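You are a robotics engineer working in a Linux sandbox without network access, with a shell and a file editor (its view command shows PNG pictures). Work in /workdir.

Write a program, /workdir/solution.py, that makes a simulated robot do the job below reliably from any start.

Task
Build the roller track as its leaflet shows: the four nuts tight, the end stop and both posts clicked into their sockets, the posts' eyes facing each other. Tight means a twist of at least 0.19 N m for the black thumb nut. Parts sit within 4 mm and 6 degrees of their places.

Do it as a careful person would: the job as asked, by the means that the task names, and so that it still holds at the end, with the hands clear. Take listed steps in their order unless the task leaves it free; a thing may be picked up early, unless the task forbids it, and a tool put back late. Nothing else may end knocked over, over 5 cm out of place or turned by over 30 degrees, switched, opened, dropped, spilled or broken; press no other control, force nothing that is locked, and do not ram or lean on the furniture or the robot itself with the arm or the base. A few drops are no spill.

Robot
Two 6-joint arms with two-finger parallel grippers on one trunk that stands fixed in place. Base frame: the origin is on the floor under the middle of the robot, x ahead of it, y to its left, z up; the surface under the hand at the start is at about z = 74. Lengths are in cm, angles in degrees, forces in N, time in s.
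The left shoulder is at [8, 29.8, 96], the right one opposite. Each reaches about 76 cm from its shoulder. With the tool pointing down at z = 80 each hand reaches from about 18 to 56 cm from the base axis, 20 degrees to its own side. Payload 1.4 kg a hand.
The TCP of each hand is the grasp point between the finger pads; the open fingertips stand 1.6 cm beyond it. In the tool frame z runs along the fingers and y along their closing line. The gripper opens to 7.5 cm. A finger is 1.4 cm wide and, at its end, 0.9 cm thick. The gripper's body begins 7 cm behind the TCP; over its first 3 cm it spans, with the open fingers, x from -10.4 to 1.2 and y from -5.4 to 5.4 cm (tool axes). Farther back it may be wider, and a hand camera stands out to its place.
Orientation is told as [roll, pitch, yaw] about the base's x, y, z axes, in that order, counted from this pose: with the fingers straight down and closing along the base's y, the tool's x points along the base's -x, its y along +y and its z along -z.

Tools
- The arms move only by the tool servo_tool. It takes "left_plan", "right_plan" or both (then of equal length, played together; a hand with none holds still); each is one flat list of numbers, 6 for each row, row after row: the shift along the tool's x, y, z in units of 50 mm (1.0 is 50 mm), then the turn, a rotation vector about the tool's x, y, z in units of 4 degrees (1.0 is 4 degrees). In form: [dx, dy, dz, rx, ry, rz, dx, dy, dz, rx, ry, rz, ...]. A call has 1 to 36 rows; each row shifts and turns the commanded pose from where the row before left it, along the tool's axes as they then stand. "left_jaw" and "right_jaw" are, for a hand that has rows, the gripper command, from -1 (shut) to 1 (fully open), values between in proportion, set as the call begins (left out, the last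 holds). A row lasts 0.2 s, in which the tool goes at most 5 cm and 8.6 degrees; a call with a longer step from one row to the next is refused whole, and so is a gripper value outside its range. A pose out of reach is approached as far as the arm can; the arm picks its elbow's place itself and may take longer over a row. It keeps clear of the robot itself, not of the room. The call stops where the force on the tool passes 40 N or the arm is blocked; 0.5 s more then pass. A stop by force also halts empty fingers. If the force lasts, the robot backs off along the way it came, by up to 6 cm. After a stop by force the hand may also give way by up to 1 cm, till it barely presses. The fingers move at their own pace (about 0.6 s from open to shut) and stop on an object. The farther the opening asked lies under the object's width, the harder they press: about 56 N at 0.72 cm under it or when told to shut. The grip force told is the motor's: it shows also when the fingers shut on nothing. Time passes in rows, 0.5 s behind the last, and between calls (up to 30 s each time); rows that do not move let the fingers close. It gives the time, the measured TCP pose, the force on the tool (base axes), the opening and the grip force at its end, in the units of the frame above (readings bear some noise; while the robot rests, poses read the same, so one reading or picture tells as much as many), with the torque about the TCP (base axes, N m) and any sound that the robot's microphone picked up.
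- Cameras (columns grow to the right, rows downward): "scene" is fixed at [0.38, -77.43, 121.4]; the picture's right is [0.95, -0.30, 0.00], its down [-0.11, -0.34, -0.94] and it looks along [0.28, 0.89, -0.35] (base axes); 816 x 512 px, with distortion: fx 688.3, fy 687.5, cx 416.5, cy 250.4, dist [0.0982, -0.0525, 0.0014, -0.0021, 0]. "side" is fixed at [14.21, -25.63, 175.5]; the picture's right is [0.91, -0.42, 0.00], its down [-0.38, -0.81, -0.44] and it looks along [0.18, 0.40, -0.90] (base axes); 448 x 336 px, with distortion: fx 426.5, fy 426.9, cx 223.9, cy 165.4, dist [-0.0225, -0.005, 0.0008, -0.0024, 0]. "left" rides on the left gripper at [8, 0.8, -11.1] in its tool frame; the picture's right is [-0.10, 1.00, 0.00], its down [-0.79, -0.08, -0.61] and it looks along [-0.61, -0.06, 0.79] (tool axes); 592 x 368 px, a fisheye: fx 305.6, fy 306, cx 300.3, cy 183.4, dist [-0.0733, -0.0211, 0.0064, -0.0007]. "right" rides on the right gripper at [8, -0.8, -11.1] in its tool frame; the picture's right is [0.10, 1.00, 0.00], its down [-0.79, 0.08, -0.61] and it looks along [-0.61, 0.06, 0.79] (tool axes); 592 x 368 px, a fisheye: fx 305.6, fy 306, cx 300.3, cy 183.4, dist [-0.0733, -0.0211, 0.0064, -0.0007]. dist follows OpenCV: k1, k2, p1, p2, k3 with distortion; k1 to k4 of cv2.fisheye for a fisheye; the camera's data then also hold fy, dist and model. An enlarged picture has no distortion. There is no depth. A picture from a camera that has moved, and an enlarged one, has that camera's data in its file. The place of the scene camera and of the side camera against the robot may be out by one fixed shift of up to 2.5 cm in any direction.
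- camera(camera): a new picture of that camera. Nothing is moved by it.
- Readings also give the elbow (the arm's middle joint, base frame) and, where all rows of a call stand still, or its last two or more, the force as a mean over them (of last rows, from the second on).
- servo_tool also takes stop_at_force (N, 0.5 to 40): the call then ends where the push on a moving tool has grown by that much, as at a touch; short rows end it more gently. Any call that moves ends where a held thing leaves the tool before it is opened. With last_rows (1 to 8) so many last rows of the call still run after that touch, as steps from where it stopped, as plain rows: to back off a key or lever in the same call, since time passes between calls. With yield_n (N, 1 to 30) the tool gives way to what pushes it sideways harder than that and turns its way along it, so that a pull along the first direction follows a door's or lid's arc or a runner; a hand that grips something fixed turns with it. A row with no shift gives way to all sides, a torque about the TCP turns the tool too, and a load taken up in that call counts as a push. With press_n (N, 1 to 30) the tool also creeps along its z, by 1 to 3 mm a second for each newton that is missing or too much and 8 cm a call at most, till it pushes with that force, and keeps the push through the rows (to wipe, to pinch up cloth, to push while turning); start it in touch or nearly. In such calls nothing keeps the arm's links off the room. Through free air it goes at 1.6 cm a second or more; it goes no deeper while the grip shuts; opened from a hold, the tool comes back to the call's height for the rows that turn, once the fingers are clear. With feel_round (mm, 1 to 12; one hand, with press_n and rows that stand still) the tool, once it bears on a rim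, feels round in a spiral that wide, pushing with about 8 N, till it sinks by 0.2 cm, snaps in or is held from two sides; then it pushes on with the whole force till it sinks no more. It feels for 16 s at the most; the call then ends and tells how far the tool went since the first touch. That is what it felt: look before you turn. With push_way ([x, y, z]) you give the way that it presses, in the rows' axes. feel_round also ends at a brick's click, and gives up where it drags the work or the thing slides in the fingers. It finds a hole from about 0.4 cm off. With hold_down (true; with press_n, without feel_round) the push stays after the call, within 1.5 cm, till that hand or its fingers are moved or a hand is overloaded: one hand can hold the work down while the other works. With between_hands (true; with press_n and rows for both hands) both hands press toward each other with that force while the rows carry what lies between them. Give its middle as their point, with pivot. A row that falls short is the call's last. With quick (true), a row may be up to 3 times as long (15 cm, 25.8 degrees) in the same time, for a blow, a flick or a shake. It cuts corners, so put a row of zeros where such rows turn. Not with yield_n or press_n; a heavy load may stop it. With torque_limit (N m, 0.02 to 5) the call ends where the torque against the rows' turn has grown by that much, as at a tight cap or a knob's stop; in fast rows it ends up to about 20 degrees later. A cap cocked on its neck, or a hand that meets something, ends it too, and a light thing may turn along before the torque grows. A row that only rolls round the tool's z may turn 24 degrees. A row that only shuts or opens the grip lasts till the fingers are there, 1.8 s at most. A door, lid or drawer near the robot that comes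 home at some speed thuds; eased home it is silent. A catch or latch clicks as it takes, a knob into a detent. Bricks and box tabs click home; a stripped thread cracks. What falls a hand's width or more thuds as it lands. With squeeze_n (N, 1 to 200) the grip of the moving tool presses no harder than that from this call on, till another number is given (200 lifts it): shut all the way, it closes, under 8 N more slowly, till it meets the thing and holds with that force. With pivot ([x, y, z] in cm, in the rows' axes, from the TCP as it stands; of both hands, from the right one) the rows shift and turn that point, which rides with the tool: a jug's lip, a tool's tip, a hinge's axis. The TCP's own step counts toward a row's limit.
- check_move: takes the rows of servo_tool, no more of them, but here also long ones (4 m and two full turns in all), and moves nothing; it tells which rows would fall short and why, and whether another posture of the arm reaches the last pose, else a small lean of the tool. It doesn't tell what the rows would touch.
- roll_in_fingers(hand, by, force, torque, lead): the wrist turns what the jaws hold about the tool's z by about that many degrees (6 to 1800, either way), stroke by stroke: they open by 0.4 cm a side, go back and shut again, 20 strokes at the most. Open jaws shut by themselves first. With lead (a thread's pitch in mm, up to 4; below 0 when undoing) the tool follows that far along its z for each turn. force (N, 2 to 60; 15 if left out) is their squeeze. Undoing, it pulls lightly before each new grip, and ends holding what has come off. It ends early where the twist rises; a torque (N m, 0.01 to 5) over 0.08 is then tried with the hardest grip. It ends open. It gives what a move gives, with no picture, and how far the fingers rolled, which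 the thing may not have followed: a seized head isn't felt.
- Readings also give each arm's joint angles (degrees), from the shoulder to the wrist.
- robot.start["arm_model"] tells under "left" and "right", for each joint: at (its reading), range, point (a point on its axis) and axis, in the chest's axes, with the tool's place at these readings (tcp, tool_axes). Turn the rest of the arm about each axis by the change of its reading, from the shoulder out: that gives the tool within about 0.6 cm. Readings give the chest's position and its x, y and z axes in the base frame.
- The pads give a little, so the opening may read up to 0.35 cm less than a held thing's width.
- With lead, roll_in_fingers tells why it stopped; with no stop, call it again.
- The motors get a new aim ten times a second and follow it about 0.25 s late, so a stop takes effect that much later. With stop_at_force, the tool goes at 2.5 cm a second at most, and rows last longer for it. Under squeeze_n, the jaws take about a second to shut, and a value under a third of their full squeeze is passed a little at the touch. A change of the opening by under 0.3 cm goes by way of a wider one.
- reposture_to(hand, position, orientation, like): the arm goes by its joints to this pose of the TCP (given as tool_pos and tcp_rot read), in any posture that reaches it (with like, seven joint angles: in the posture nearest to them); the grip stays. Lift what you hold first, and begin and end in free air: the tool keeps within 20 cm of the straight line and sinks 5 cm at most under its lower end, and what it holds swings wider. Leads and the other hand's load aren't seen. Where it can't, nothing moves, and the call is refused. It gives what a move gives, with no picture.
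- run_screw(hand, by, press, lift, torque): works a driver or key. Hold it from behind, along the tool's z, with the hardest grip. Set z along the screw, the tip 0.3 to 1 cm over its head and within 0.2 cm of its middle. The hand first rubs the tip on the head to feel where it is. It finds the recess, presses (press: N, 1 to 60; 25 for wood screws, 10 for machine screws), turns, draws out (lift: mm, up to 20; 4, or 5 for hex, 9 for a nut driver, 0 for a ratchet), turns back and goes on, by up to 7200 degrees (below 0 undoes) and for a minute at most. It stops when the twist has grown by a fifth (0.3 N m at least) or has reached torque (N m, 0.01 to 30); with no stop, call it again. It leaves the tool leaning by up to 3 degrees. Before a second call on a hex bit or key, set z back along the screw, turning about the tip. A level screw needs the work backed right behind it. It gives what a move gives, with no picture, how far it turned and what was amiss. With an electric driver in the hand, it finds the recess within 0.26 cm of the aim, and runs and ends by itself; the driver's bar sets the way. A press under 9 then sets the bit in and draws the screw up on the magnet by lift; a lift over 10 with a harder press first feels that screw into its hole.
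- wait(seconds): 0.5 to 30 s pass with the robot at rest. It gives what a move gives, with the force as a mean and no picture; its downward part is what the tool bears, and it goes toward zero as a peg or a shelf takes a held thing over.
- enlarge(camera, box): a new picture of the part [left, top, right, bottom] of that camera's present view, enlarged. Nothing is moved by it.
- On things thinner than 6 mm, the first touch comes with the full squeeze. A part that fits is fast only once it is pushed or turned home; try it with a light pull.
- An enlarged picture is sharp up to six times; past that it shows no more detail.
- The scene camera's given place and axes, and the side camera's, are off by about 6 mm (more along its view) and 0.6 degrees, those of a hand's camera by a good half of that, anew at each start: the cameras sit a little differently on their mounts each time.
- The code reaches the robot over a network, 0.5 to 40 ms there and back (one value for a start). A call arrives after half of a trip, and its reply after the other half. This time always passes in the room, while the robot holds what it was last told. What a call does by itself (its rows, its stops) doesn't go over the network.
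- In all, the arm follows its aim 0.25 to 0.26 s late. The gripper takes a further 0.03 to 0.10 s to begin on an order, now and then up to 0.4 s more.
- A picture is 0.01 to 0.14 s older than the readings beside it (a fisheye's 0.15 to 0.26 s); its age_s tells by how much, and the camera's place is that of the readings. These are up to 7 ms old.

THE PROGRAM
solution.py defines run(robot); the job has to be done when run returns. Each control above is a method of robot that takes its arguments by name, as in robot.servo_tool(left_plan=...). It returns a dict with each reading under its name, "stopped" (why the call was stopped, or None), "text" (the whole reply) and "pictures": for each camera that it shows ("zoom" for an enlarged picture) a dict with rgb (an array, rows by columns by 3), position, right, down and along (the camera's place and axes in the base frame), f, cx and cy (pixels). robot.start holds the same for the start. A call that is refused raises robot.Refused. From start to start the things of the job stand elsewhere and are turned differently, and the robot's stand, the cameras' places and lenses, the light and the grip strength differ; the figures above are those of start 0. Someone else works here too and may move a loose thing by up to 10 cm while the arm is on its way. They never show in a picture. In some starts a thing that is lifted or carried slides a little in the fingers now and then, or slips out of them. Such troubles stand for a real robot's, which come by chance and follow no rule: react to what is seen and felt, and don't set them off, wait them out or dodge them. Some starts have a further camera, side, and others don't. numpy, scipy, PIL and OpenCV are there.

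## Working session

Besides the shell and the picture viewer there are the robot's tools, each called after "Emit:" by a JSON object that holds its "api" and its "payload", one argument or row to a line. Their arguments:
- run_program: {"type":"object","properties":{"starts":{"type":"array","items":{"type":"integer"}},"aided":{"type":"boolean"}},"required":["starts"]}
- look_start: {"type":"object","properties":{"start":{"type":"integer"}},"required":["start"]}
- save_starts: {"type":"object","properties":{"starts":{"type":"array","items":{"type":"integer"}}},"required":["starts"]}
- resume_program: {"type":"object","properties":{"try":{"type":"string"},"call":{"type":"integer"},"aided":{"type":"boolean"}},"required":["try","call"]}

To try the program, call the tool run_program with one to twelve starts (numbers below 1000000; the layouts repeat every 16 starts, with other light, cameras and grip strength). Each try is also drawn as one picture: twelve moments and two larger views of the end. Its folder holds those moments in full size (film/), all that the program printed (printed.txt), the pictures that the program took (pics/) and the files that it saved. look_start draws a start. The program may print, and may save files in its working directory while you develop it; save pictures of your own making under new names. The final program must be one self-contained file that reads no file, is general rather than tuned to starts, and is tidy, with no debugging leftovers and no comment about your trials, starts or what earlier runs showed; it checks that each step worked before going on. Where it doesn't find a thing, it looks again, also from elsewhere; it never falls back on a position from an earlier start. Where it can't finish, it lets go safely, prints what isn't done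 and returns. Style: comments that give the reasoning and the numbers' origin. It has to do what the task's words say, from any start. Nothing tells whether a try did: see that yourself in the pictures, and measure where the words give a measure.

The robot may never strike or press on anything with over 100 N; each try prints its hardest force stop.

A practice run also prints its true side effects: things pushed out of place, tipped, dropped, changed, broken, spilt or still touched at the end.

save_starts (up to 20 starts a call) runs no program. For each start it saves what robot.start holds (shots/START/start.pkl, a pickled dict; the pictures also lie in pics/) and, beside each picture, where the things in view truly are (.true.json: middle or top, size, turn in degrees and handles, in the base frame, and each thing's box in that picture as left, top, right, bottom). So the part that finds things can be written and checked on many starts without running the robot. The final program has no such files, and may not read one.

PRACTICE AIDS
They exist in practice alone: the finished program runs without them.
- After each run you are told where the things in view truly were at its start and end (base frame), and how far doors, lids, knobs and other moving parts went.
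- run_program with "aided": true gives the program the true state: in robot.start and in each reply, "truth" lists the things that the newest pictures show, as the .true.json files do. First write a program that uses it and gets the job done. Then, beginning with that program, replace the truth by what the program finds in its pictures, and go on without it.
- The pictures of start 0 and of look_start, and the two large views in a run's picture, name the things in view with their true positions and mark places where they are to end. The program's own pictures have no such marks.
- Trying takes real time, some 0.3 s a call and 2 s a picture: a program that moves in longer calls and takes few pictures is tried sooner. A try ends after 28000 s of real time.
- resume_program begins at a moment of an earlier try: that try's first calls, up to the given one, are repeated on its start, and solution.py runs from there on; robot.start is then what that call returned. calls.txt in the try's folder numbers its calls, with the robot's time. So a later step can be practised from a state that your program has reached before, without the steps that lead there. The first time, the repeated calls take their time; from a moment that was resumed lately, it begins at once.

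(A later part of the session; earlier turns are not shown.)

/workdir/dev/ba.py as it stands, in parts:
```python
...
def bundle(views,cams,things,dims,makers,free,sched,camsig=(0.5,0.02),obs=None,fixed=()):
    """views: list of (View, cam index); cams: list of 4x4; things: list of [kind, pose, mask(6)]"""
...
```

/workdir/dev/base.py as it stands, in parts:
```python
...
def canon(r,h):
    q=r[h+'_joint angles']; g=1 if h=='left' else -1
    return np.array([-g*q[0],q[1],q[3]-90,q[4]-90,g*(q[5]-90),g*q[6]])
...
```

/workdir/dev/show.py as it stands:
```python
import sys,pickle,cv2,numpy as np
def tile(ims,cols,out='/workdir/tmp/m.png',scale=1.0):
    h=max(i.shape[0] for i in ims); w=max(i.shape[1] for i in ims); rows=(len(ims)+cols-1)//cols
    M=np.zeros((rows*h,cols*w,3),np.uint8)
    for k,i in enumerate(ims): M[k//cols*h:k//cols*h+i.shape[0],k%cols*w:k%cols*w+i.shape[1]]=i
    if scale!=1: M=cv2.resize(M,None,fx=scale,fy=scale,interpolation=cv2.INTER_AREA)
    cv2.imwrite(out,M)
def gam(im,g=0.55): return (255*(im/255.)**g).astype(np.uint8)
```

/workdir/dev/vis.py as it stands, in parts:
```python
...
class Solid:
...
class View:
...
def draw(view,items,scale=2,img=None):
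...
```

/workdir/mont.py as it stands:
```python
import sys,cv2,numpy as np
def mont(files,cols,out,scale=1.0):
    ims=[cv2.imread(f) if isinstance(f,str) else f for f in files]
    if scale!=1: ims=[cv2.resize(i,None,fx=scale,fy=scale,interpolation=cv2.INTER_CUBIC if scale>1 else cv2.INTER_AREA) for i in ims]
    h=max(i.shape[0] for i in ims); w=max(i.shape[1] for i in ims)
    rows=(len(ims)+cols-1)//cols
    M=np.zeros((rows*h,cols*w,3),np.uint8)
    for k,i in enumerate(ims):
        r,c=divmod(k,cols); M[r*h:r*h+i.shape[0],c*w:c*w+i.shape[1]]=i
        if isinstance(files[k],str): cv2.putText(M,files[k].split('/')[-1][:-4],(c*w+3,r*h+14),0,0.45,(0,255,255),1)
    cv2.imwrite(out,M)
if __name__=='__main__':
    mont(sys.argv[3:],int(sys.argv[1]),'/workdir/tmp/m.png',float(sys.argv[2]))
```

```bash
cd /workdir/dev && python3 -c "
import json,glob,numpy as np,pickle
TR={}
for s in range(16):
    D={}
    for f in glob.glob(f'../shots/{s}/pics/*.true.json'):
        for t in json.load(open(f))['things']: D[(t['name'],tuple(t['centre']))]=t
    o=''; TR[s]=[(n,m,t['yaw']) for (n,m),t in sorted(D.items())]
    for key,ab in(('bed','B'),('plate','P'),('rail','R'),('sender','S'),('reflector','W'),('nut','N')):
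        o+=' '+ab+''.join('(%.0f,%.0f%s)'%(m[0],m[1],'' if ab=='N' else ',%.0f'%t['yaw']) for (n,m),t in sorted(D.items()) if key in n)
    r=np.array([m for (n,m) in D if 'roller' in n]); print(s,o,'T(%.0f,%.0f)'%tuple(r.mean(0)[:2]))
pickle.dump(TR,open('../tmp/truth.pkl','wb'))
"; cd ..; python3 mont.py 4 1 $(for s in 1 2 3 4 5 6 9 10 11 12 13 14; do echo shots/$s/pics/000_side.png; done)
```

```text
0  B(31,28,-95) P(50,31,-111)(55,29,-111) R(50,-6,-90)(57,6,-96) S(45,6,102) W(43,-2,-102) N(22,-6)(40,9)(40,-11)(42,-16) T(29,-1)
1  B(44,29,-93) P(57,21,-91)(62,21,-91) R(62,-4,-91)(67,-10,-94) S(48,-5,26) W(69,33,125) N(41,11)(48,-12)(56,-16)(58,2) T(40,-5)
2  B(34,32,-95) P(47,31,-90)(52,31,-90) R(53,2,93)(58,8,-87) S(57,24,83) W(42,14,-72) N(33,-8)(46,4)(50,45)(57,28) T(31,5)
3  B(34,36,91) P(50,38,-108)(55,36,-108) R(50,-11,-2)(55,7,120) S(32,19,-160) W(44,20,-4) N(20,5)(22,22)(22,-12)(58,22) T(30,5)
4  B(45,27,-90) P(59,30,-92)(64,30,-92) R(63,2,-85)(67,1,-90) S(54,-8,-113) W(36,-15,65) N(32,-10)(32,19)(45,-15)(55,9) T(42,-1)
5  B(43,34,-81) P(57,25,-92)(62,25,-92) R(60,0,-74)(68,13,97) S(48,-9,-15) W(67,-8,-155) N(32,5)(34,13)(40,12)(50,-14) T(39,-1)
6  B(34,15,-91) P(49,19,-100)(54,18,-100) R(52,-9,-90)(58,-9,-89) S(40,-14,154) W(42,-19,72) N(40,-5)(41,-26)(48,-2)(50,-25) T(28,-11)
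7  B(32,19,-85) P(45,19,-88)(50,19,-88) R(52,-9,-83)(58,-6,-84) S(43,2,156) W(57,12,-95) N(35,-17)(38,0)(45,-13)(56,30) T(27,-9)
8  B(30,25,-88) P(42,26,-93)(48,26,-93) R(46,1,-89)(54,-1,-92) S(34,-6,-126) W(34,8,8) N(34,-11)(40,-2)(49,-18)(53,26) T(22,-1)
9  B(38,10,-96) P(51,20,-88)(56,20,-88) R(58,-13,-93)(62,-16,-89) S(44,-22,92) W(49,-28,-112) N(27,-8)(50,-4)(55,3)(58,-32) T(35,-17)
10  B(36,20,-89) P(53,30,-107)(58,29,-107) R(57,-4,-90)(62,0,-91) S(53,-10,68) W(50,1,-98) N(45,1)(47,-10)(52,-4)(53,16) T(35,-7)
11  B(38,10,-97) P(53,12,-89)(58,12,-89) R(58,-13,-84)(64,-17,-88) S(39,-30,-88) W(63,15,-144) N(30,-29)(43,-8)(43,-24)(50,-8) T(33,-16)
12  B(33,14,-88) P(49,20,-72)(54,22,-72) R(53,-6,-88)(58,-15,-93) S(48,-6,-102) W(42,-7,137) N(37,-12)(42,-22)(45,6)(47,-11) T(28,-11)
13  B(30,8,-90) P(42,17,-91)(47,17,-91) R(52,-17,-83)(58,-14,-90) S(56,14,48) W(37,-29,59) N(27,-30)(39,-8)(44,-29)(56,7) T(28,-17)
14  B(44,24,-89) P(56,27,-94)(62,27,-94) R(60,-3,-90)(66,-0,-83) S(67,36,-24) W(47,-4,-9) N(40,-14)(47,-12)(55,5)(57,13) T(39,-1)
15  B(32,15,-100) P(46,19,-92)(51,19,-92) R(53,-6,-91)(56,-5,-91) S(57,10,-100) W(27,-24,-86) N(36,-25)(43,-4)(46,-16)(48,5) T(31,-11)
```

View /workdir/tmp/m.png

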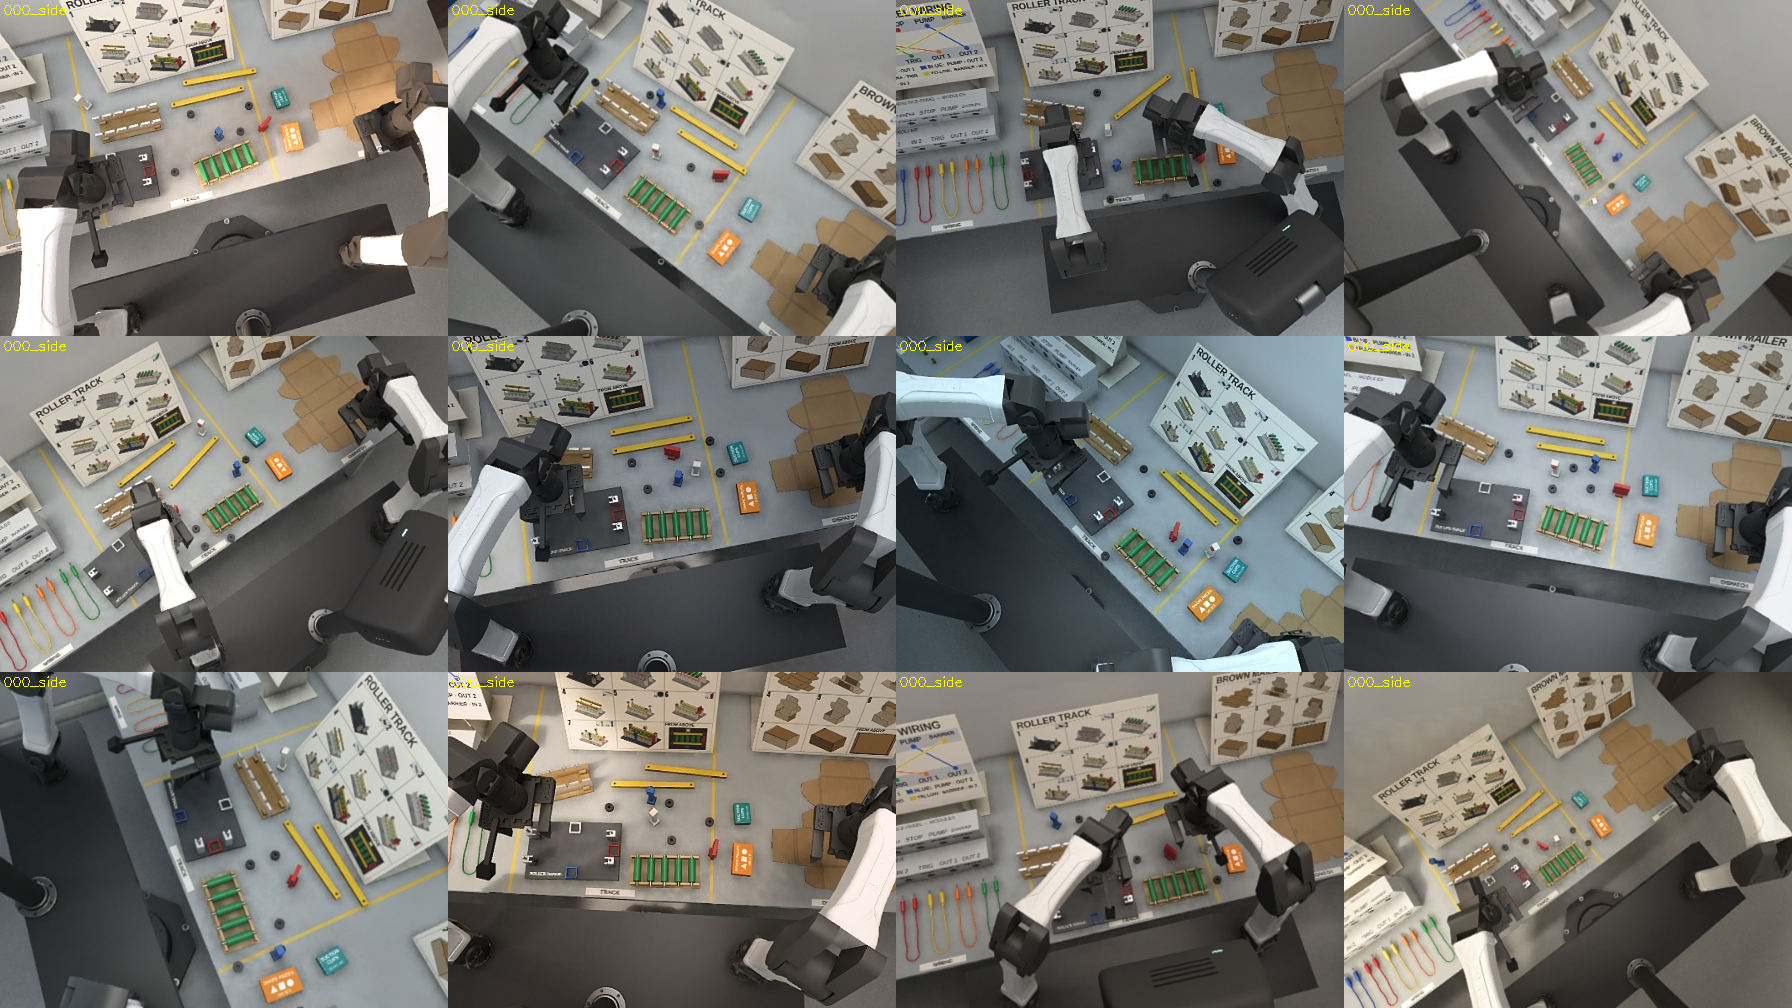

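```bash
cd /workdir/dev && python3 -c "
from show import *
for r in ('004_start8','005_start8'):
    L=pickle.load(open(f'../runs/{r}/log.pkl','rb')); print(r,[(i,l['tag']) for i,l in enumerate(L)])
    ims=[]
    for i,l in enumerate(L):
        im=cv2.resize(l['pic']['rgb'][:,:,::-1],(220,220),interpolation=cv2.INTER_AREA); cv2.putText(im,str(i),(3,14),0,.5,(0,0,255),1); ims.append(im)
    tile(ims,8,'/workdir/tmp/m%s.png'%('' if r[2]=='4' else '2'))
" | cut -c1-700; cat t4.py t5.py | cut -c1-220
```

```text
004_start8 [(0, 'bed'), (1, 'bed'), (2, 'bed'), (3, 'bed'), (4, 'bed'), (5, 'bed'), (6, 'bed'), (7, 'bed'), (8, 'bed'), (9, 'bed'), (10, 'bed'), (11, 'bed'), (12, 'bed'), (13, 'bed'), (14, 'bed'), (15, 'bed'), (16, 'bed'), (17, 'bed'), (18, 'rev'), (19, 'rev'), (20, 'rev'), (21, 'rev'), (22, 'rev'), (23, 'rev'), (24, 'rev'), (25, 'rev')]
005_start8 [(0, 'bed'), (1, 'detail'), (2, 'detail'), (3, 'bed'), (4, 'detail'), (5, 'detail'), (6, 'detail'), (7, 'bed'), (8, 'detail'), (9, 'detail'), (10, 'detail'), (11, 'bed'), (12, 'detail'), (13, 'detail'), (14, 'detail'), (15, 'detail'), (16, 'detail'), (17, 'bed'), (18, 'detail'), (19, 'detail'), (20, 'detail'), (21, 'bed'), (22, 'detail'), (23, 'detail'), (24, 'bed'), (25, 'detail'), (26, 'detail'), (27, 'detail'), (28, 'bed'), (29, 'detail'), (30, 'detail'), (31, 'detail'), (32, 'bed'), (33, 'detail'), (34, 'detail'), (35, 'detail'), (36, 'bed'), (37, 'detail'), (38, 'detail'), (39, 'fingers'), (40, 'fingers'), (41, 'fingers'), (42, 'detail'), (43, 'detail'), (44, 'detail'), (45, 
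from ba import *
L=pickle.load(open('/workdir/tmp/L.pkl','rb'))
views,cams,idx,dims,things=pickle.load(open('/workdir/tmp/ba2.pkl','rb'))
mk=dict(bed=make_bed,plate=make_plate,rack=make_rack,rail=make_rail,roller=make_roller,nut=make_nut,post=make_post,stop=make_stop)
cams=[T(p=(0,0,0.2))@c for c in cams]
dims['bed'].update(t=0.95,pz=5.6,sz=7.8,sh=1.78,sc=0.1,scz=0.15)
dims['plate']['H']=4.6; dims['rail']['H']=1.2; dims['roller'].update(pr=0.26,c=0.08); dims['nut'].update(H=1.4); dims['rack'].update(t=0.8,bx1=9.0,bz=2.2)
dims['post'].update(er=0.7,ex=1.2,ez=7.4,hz=6.3,fz=1.2,hy=0.78)
for t in things:
    if t[0]=='roller': t[1][2,3]=75.97
things[15][1]=things[15][1]@T(Rz(180))
keep=[k for k,i in enumerate(idx) if i>=37]
sub=[views[k] for k in keep]
fr=dict(post=[k for k in POST],rack=list(RACK),plate=list(PLATE),rail=list(RAIL),roller=['r','L','pL'],nut=['r','H','hr'])
S=bundle(sub,cams,things,dims,mk,fr,[.2,.15,.1,.08,.06,.05])
for t in things: print(t[0],np.round(t[1][:3,3],2),np.round(np.degrees(vr(t[1][:3,:3])),1))
pickle.dump((views,cams,idx,dims,things),open('/workdir/tmp/ba3.pkl','wb'))
ims=[]
for i in (68,69,70,71,72,73,74,76,77):
    e=L[i]; v=View(e['pic']); C=v.told.copy(); R=Rz(canon(e['r'],'right')[0]); C=T(R@Ry(3.3)@R.T@C[:3,:3],C[:3,3]+[0.4,0.,0.])
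    it=[(S[t[0]],inv(C)@t[1]) for t in things]+[(make_stop(STOP),inv(C)@T(Rz(100),(21.5,-15.5,74)))]
    ims.append(draw(v,it,1))
mont(ims,3,'/workdir/tmp/m.png')
from ba import *
from scipy.optimize import least_squares
np.set_printoptions(suppress=True,linewidth=200)
L=pickle.load(open('/workdir/tmp/L.pkl','rb'))
views,cams,idx,dims,things=pickle.load(open('/workdir/tmp/ba3.pkl','rb'))
mk=dict(bed=make_bed,plate=make_plate,rack=make_rack,rail=make_rail,roller=make_roller,nut=make_nut,post=make_post,stop=make_stop)
bed=make_bed(dims['bed']); B=things[0][1]
D=[]
Xs=[inv(read_pose(e['r'],'left'))@cam_pose(e['pic']) for e in L if e['hand']=='left']
X=T(Rot.from_matrix([x[:3,:3] for x in Xs]).mean().as_matrix(),np.mean([x[:3,3] for x in Xs],0)); print(np.round(X,4))
for i,e in enumerate(L):
    if 'C' not in e or i in(13,14): continue
    v=View(e['pic']); M0=inv(T(p=(0,0,.1))@e['C'])@B
    x,S,sc=fit([(v,bed,lambda x:M0@step(x),lambda x:())],[2,2,2,.1,.1,.1],(5,2.5,2.5)); C=B@inv(M0@step(x))
    D.append((i,ik('left',v.told@inv(X)),C,sc[0][0]))
def torques(a):
    M,F=fk('left',a,True); axes=[2,1,1,1,0,2]
    ms=[(1.3,1,(0,0,13)),(1.0,2,(12,0,5)),(0.5,3,(0,0,-5)),(0.4,4,(0,0,-2)),(0.7,5,(0,0,-8))]
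    tau=np.zeros(6)
    for m,k,p in ms:
        P=apply(F[k],p)
        for j in range(k+1): tau[j]+=F[j][:3,axes[j]]@np.cross(P-F[j][:3,3],[0,0,-9.8*m])/100
    return tau
def res(x,flex):
    out=[]
    for i,a,C,sc in D:
        d=x[:6]+(np.r_[0,x[15:19],0]*torques(a) if flex else 0)
        P=fk('left',a+d)@X@step(np.r_[x[6:9],np.radians(x[9:12])]); Ct=T(Rz(x[14]),[x[12],x[13],0])@C
        out.append(np.r_[(P[:3,3]-Ct[:3,3])/0.05,np.degrees(vr(P[:3,:3]@Ct[:3,:3].T))/0.1])
    return np.r_[np.ravel(out),x[:6]/3,x[6:9]/.3,x[9:12]/.4,x[12:14]/.03,x[14]/.3,x[15:]/1]
for flex in(0,1):
    r=least_squares(res,np.zeros(19),args=(flex,)); print(np.round(r.x,2)); R=r.fun[:6*len(D)].reshape(-1,6)*np.repeat([.05,.1],3); print(R.std(0).round(3))
for d,q in zip(D,R): print(d[0],np.round(d[1]),np.round(torques(d[1]),1),q.round(2))
# the stop
rv_=[];rc=[];last=None
for i in range(68,78):
    e=L[i]; v=View(e['pic'])
    if last is None or np.linalg.norm(v.told[:3,3]-last)>1:
        C=v.told.copy(); R=Rz(canon(e['r'],'right')[0]); rc.append(T(R@Ry(1.8)@R.T@C[:3,:3],C[:3,3]+[0.6,0.,0.])); last=v.told[:3,3]
    rv_.append((v,len(rc)-1))
for t in things: t[2]=np.zeros(6)
S=bundle(rv_,rc,things,dims,mk,{},[1.0,.8,.5,.3,.2,.1,.06],camsig=(0.5,0.03))
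dims['stop'].update(fz=1.17,y=2.5,H=7.4)
things.append(['stop',T(Rz(100),(20.0,-14.5,74)),np.array([1,1,0,0,0,1.])])
S=bundle(rv_,rc,things,dims,mk,{},[1.0,.8,.5],camsig=(0.001,0.0001))
S=bundle(rv_,rc,things,dims,mk,dict(stop=['f','fz','x','y','H']),[.6,.5,.4,.3,.2,.1,.06,.05],camsig=(0.05,0.003))
print(things[-1][1].round(2))
mont([draw(v,[(S[t[0]],inv(rc[c])@t[1]) for t in things],1) for v,c in rv_[:6]],3,'/workdir/tmp/m.png')
```

View /workdir/tmp/m2.png

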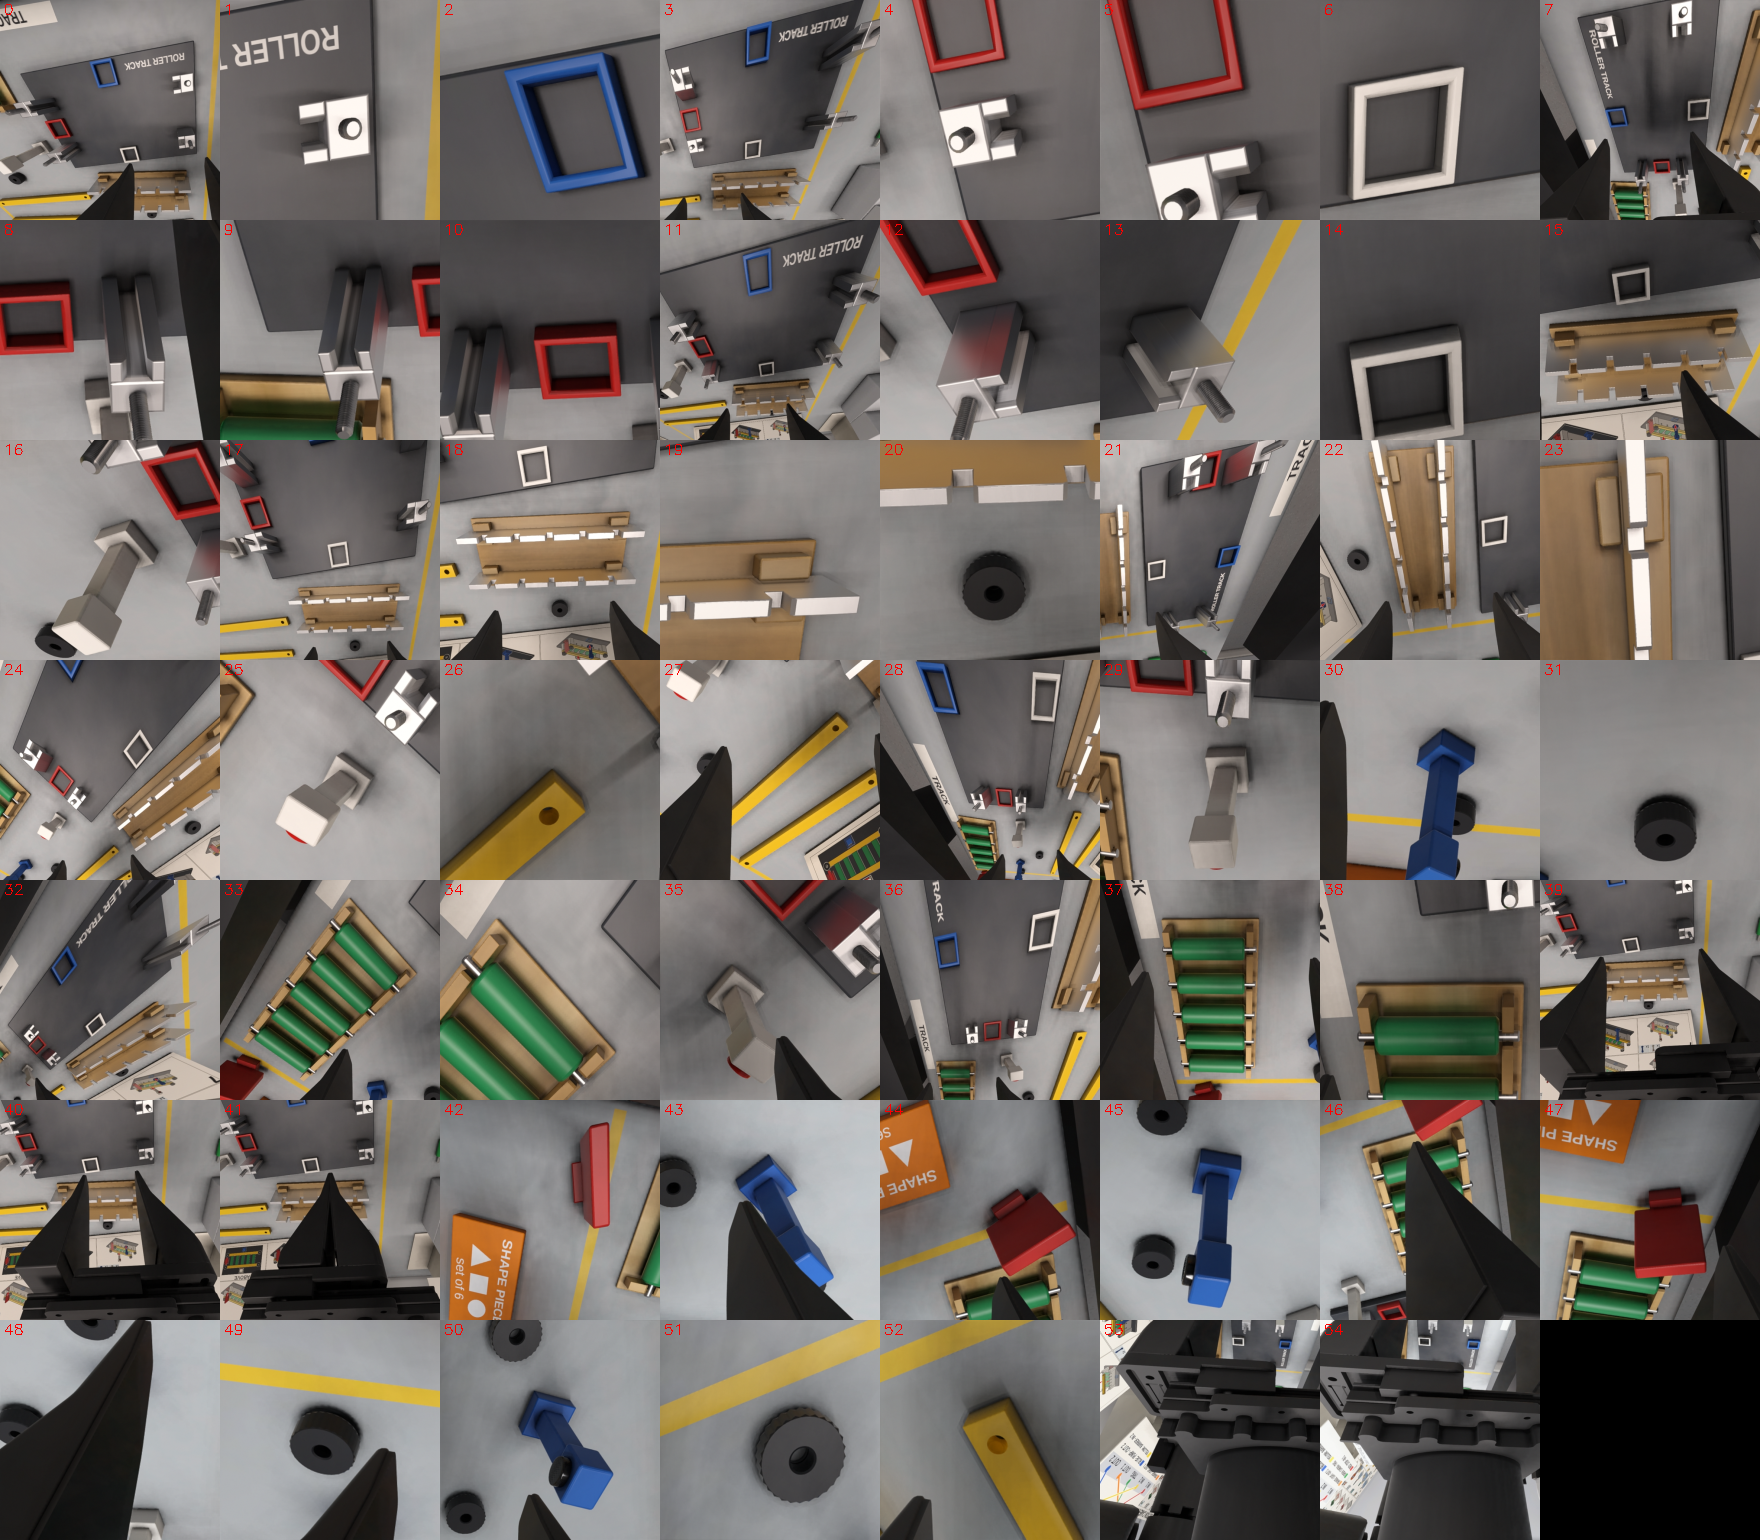

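```bash
cd /workdir/dev && cat > t6.py <<'EOF'
from ba import *
from show import *
np.set_printoptions(suppress=True,linewidth=200)
L=pickle.load(open('/workdir/tmp/L.pkl','rb'))
views,cams,idx,dims,things=pickle.load(open('/workdir/tmp/ba3.pkl','rb'))
def make_tray(d):
    g=type('o',(),d); P=[box((-g.L,g.L),(-g.W,g.W),(0,g.t))]
    for s in(1,-1):
        for i in range(6):
            a=(i-3)*3.6; P.append(box((a+g.nw if i else -g.wl,a+3.6-g.nw if i<5 else g.wl),(s*g.y0,s*g.y1),(g.t,g.H)))
    return Solid(P,floor=0)
mk=dict(bed=make_bed,plate=make_plate,rack=make_rack,rail=make_rail,roller=make_roller,nut=make_nut,post=make_post,stop=make_stop,tray=make_tray)
dims['tray']=dict(L=9.5,W=4.6,t=.5,nw=.35,wl=9.0,y0=3.3,y1=3.95,H=2.5)
R=[t[1] for t in things if t[0]=='roller']; c=np.mean([r[:3,3] for r in R],0); print(c,R[2].round(2))
Tt=R[2].copy(); Tt[:3,3]=[c[0],c[1],74]
for t in things: t[2]=np.zeros(6)
things.append(['tray',Tt,np.array([1,1,0,0,0,1.])])
sub=[views[k] for k,i in enumerate(idx) if 58<=i<=64]; print([i for i in idx if 58<=i<=64])
S=bundle(sub,cams,things,dims,mk,dict(tray=list(dims['tray'])),[.5,.4,.3,.2,.1,.06,.05],camsig=(0.02,0.001))
ims=[draw(v,[(S[t[0]],inv(cams[c])@t[1]) for t in things[-1:]],1) for v,c in sub[1:3]+sub[-2:-1]]
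rv_=[];rc=[];last=None
for i in range(68,78):
    e=L[i]; v=View(e['pic'])
    if last is None or np.linalg.norm(v.told[:3,3]-last)>1:
        C=v.told.copy(); R=Rz(canon(e['r'],'right')[0]); rc.append(T(R@Ry(1.8)@R.T@C[:3,:3],C[:3,3]+[0.6,0.,0.])); last=v.told[:3,3]
    rv_.append((v,len(rc)-1))
things[-1][2]=np.zeros(6)
S=bundle(rv_,rc,things,dims,mk,{},[1.0,.8,.5,.3,.2,.1,.06],camsig=(0.5,0.03))
dims['stop'].update(fz=1.17,y=2.25,H=6.9,z0=1.4)
def make_stop(d):
    g=type('o',(),d); return Solid([box((-g.f,g.f),(-g.f,g.f),(0,g.fz)),box((-g.x,g.x),(-g.y,g.y),(g.z0,g.H))],floor=0)
mk['stop']=make_stop
things.append(['stop',T(Rz(100),(20.0,-14.5,74)),np.array([1,1,0,0,0,1.])])
S=bundle(rv_,rc,things,dims,mk,{},[1.0,.8,.5,.3],camsig=(0.001,0.0001))
S=bundle(rv_,rc,things,dims,mk,dict(stop=['f','fz','x','y','H','z0']),[.4,.3,.2,.1,.06,.05],camsig=(0.05,0.003))
ims+=[draw(v,[(S[t[0]],inv(rc[c])@t[1]) for t in things[-1:]],1) for v,c in (rv_[0],rv_[2],rv_[5])]
tile(ims,3)
for k in('bed','plate','rack','rail','roller','nut','post'): print(k,{n:round(float(v),2) for n,v in dims[k].items()})
EOF
OMP_NUM_THREADS=1 python3 t6.py
```

```text
[22.20904963 -0.9344146  76.04972275] [[-0.06  1.    0.   22.2 ]
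 [-1.   -0.06  0.   -0.93]
 [ 0.    0.    1.   76.07]
 [ 0.    0.    0.    1.  ]]
[58, 59, 60, 61, 62, 63, 64]
tray {'L': 9.134, 'W': 4.396, 't': 0.43, 'nw': -0.0, 'wl': 8.734, 'y0': 3.307, 'y1': 3.888, 'H': 2.497}
stop {'f': 1.102, 'fz': 1.174, 'x': 0.452, 'y': 2.178, 'z0': 1.338, 'H': 6.766}
bed {'t': 0.95, 'px0': 10.03, 'bc': 0.14, 'px1': 11.61, 'cx0': 9.22, 'py': 3.61, 'pw': 0.89, 'sw': 0.34, 'pz': 5.6, 'ch': 0.17, 'chz': 0.18, 'sx': 10.81, 'sr': 0.29, 'sz': 7.8, 'so': 1.5, 'si': 1.13, 'sh': 1.78, 'sc': 0.1, 'scz': 0.15, 'sy': 6.21, 'rx': 10.81, 'L': 12.5, 'W': 8.0}
plate {'L': 9.91, 'T': 0.29, 'H': 4.55, 'nw': 0.34, 'nd': 1.46, 'ch': 0.14, 'chz': 0.16, 'pitch': 3.61}
rack {'L': 9.51, 'W': 4.2, 't': 0.75, 'bx0': 7.04, 'bx1': 8.99, 'b0': 0.45, 'b1': 1.19, 'bz': 2.18, 'py': 2.61}
rail {'L': 11.84, 'W': 0.8, 'H': 1.14, 'hx': 10.84, 'hr': 0.34}
roller {'r': 1.0, 'L': 3.13, 'pr': 0.26, 'pL': 4.19, 'c': 0.08}
nut {'r': 1.2, 'H': 1.37, 'hr': 0.39, 'z0': 0.0}
post {'f': 1.11, 'fz': 1.16, 's': 0.58, 'hz': 6.25, 'hx': 0.97, 'hy': 0.76, 'H': 8.35, 'er': 0.67, 'ez': 7.32, 'ex': 1.16}
```

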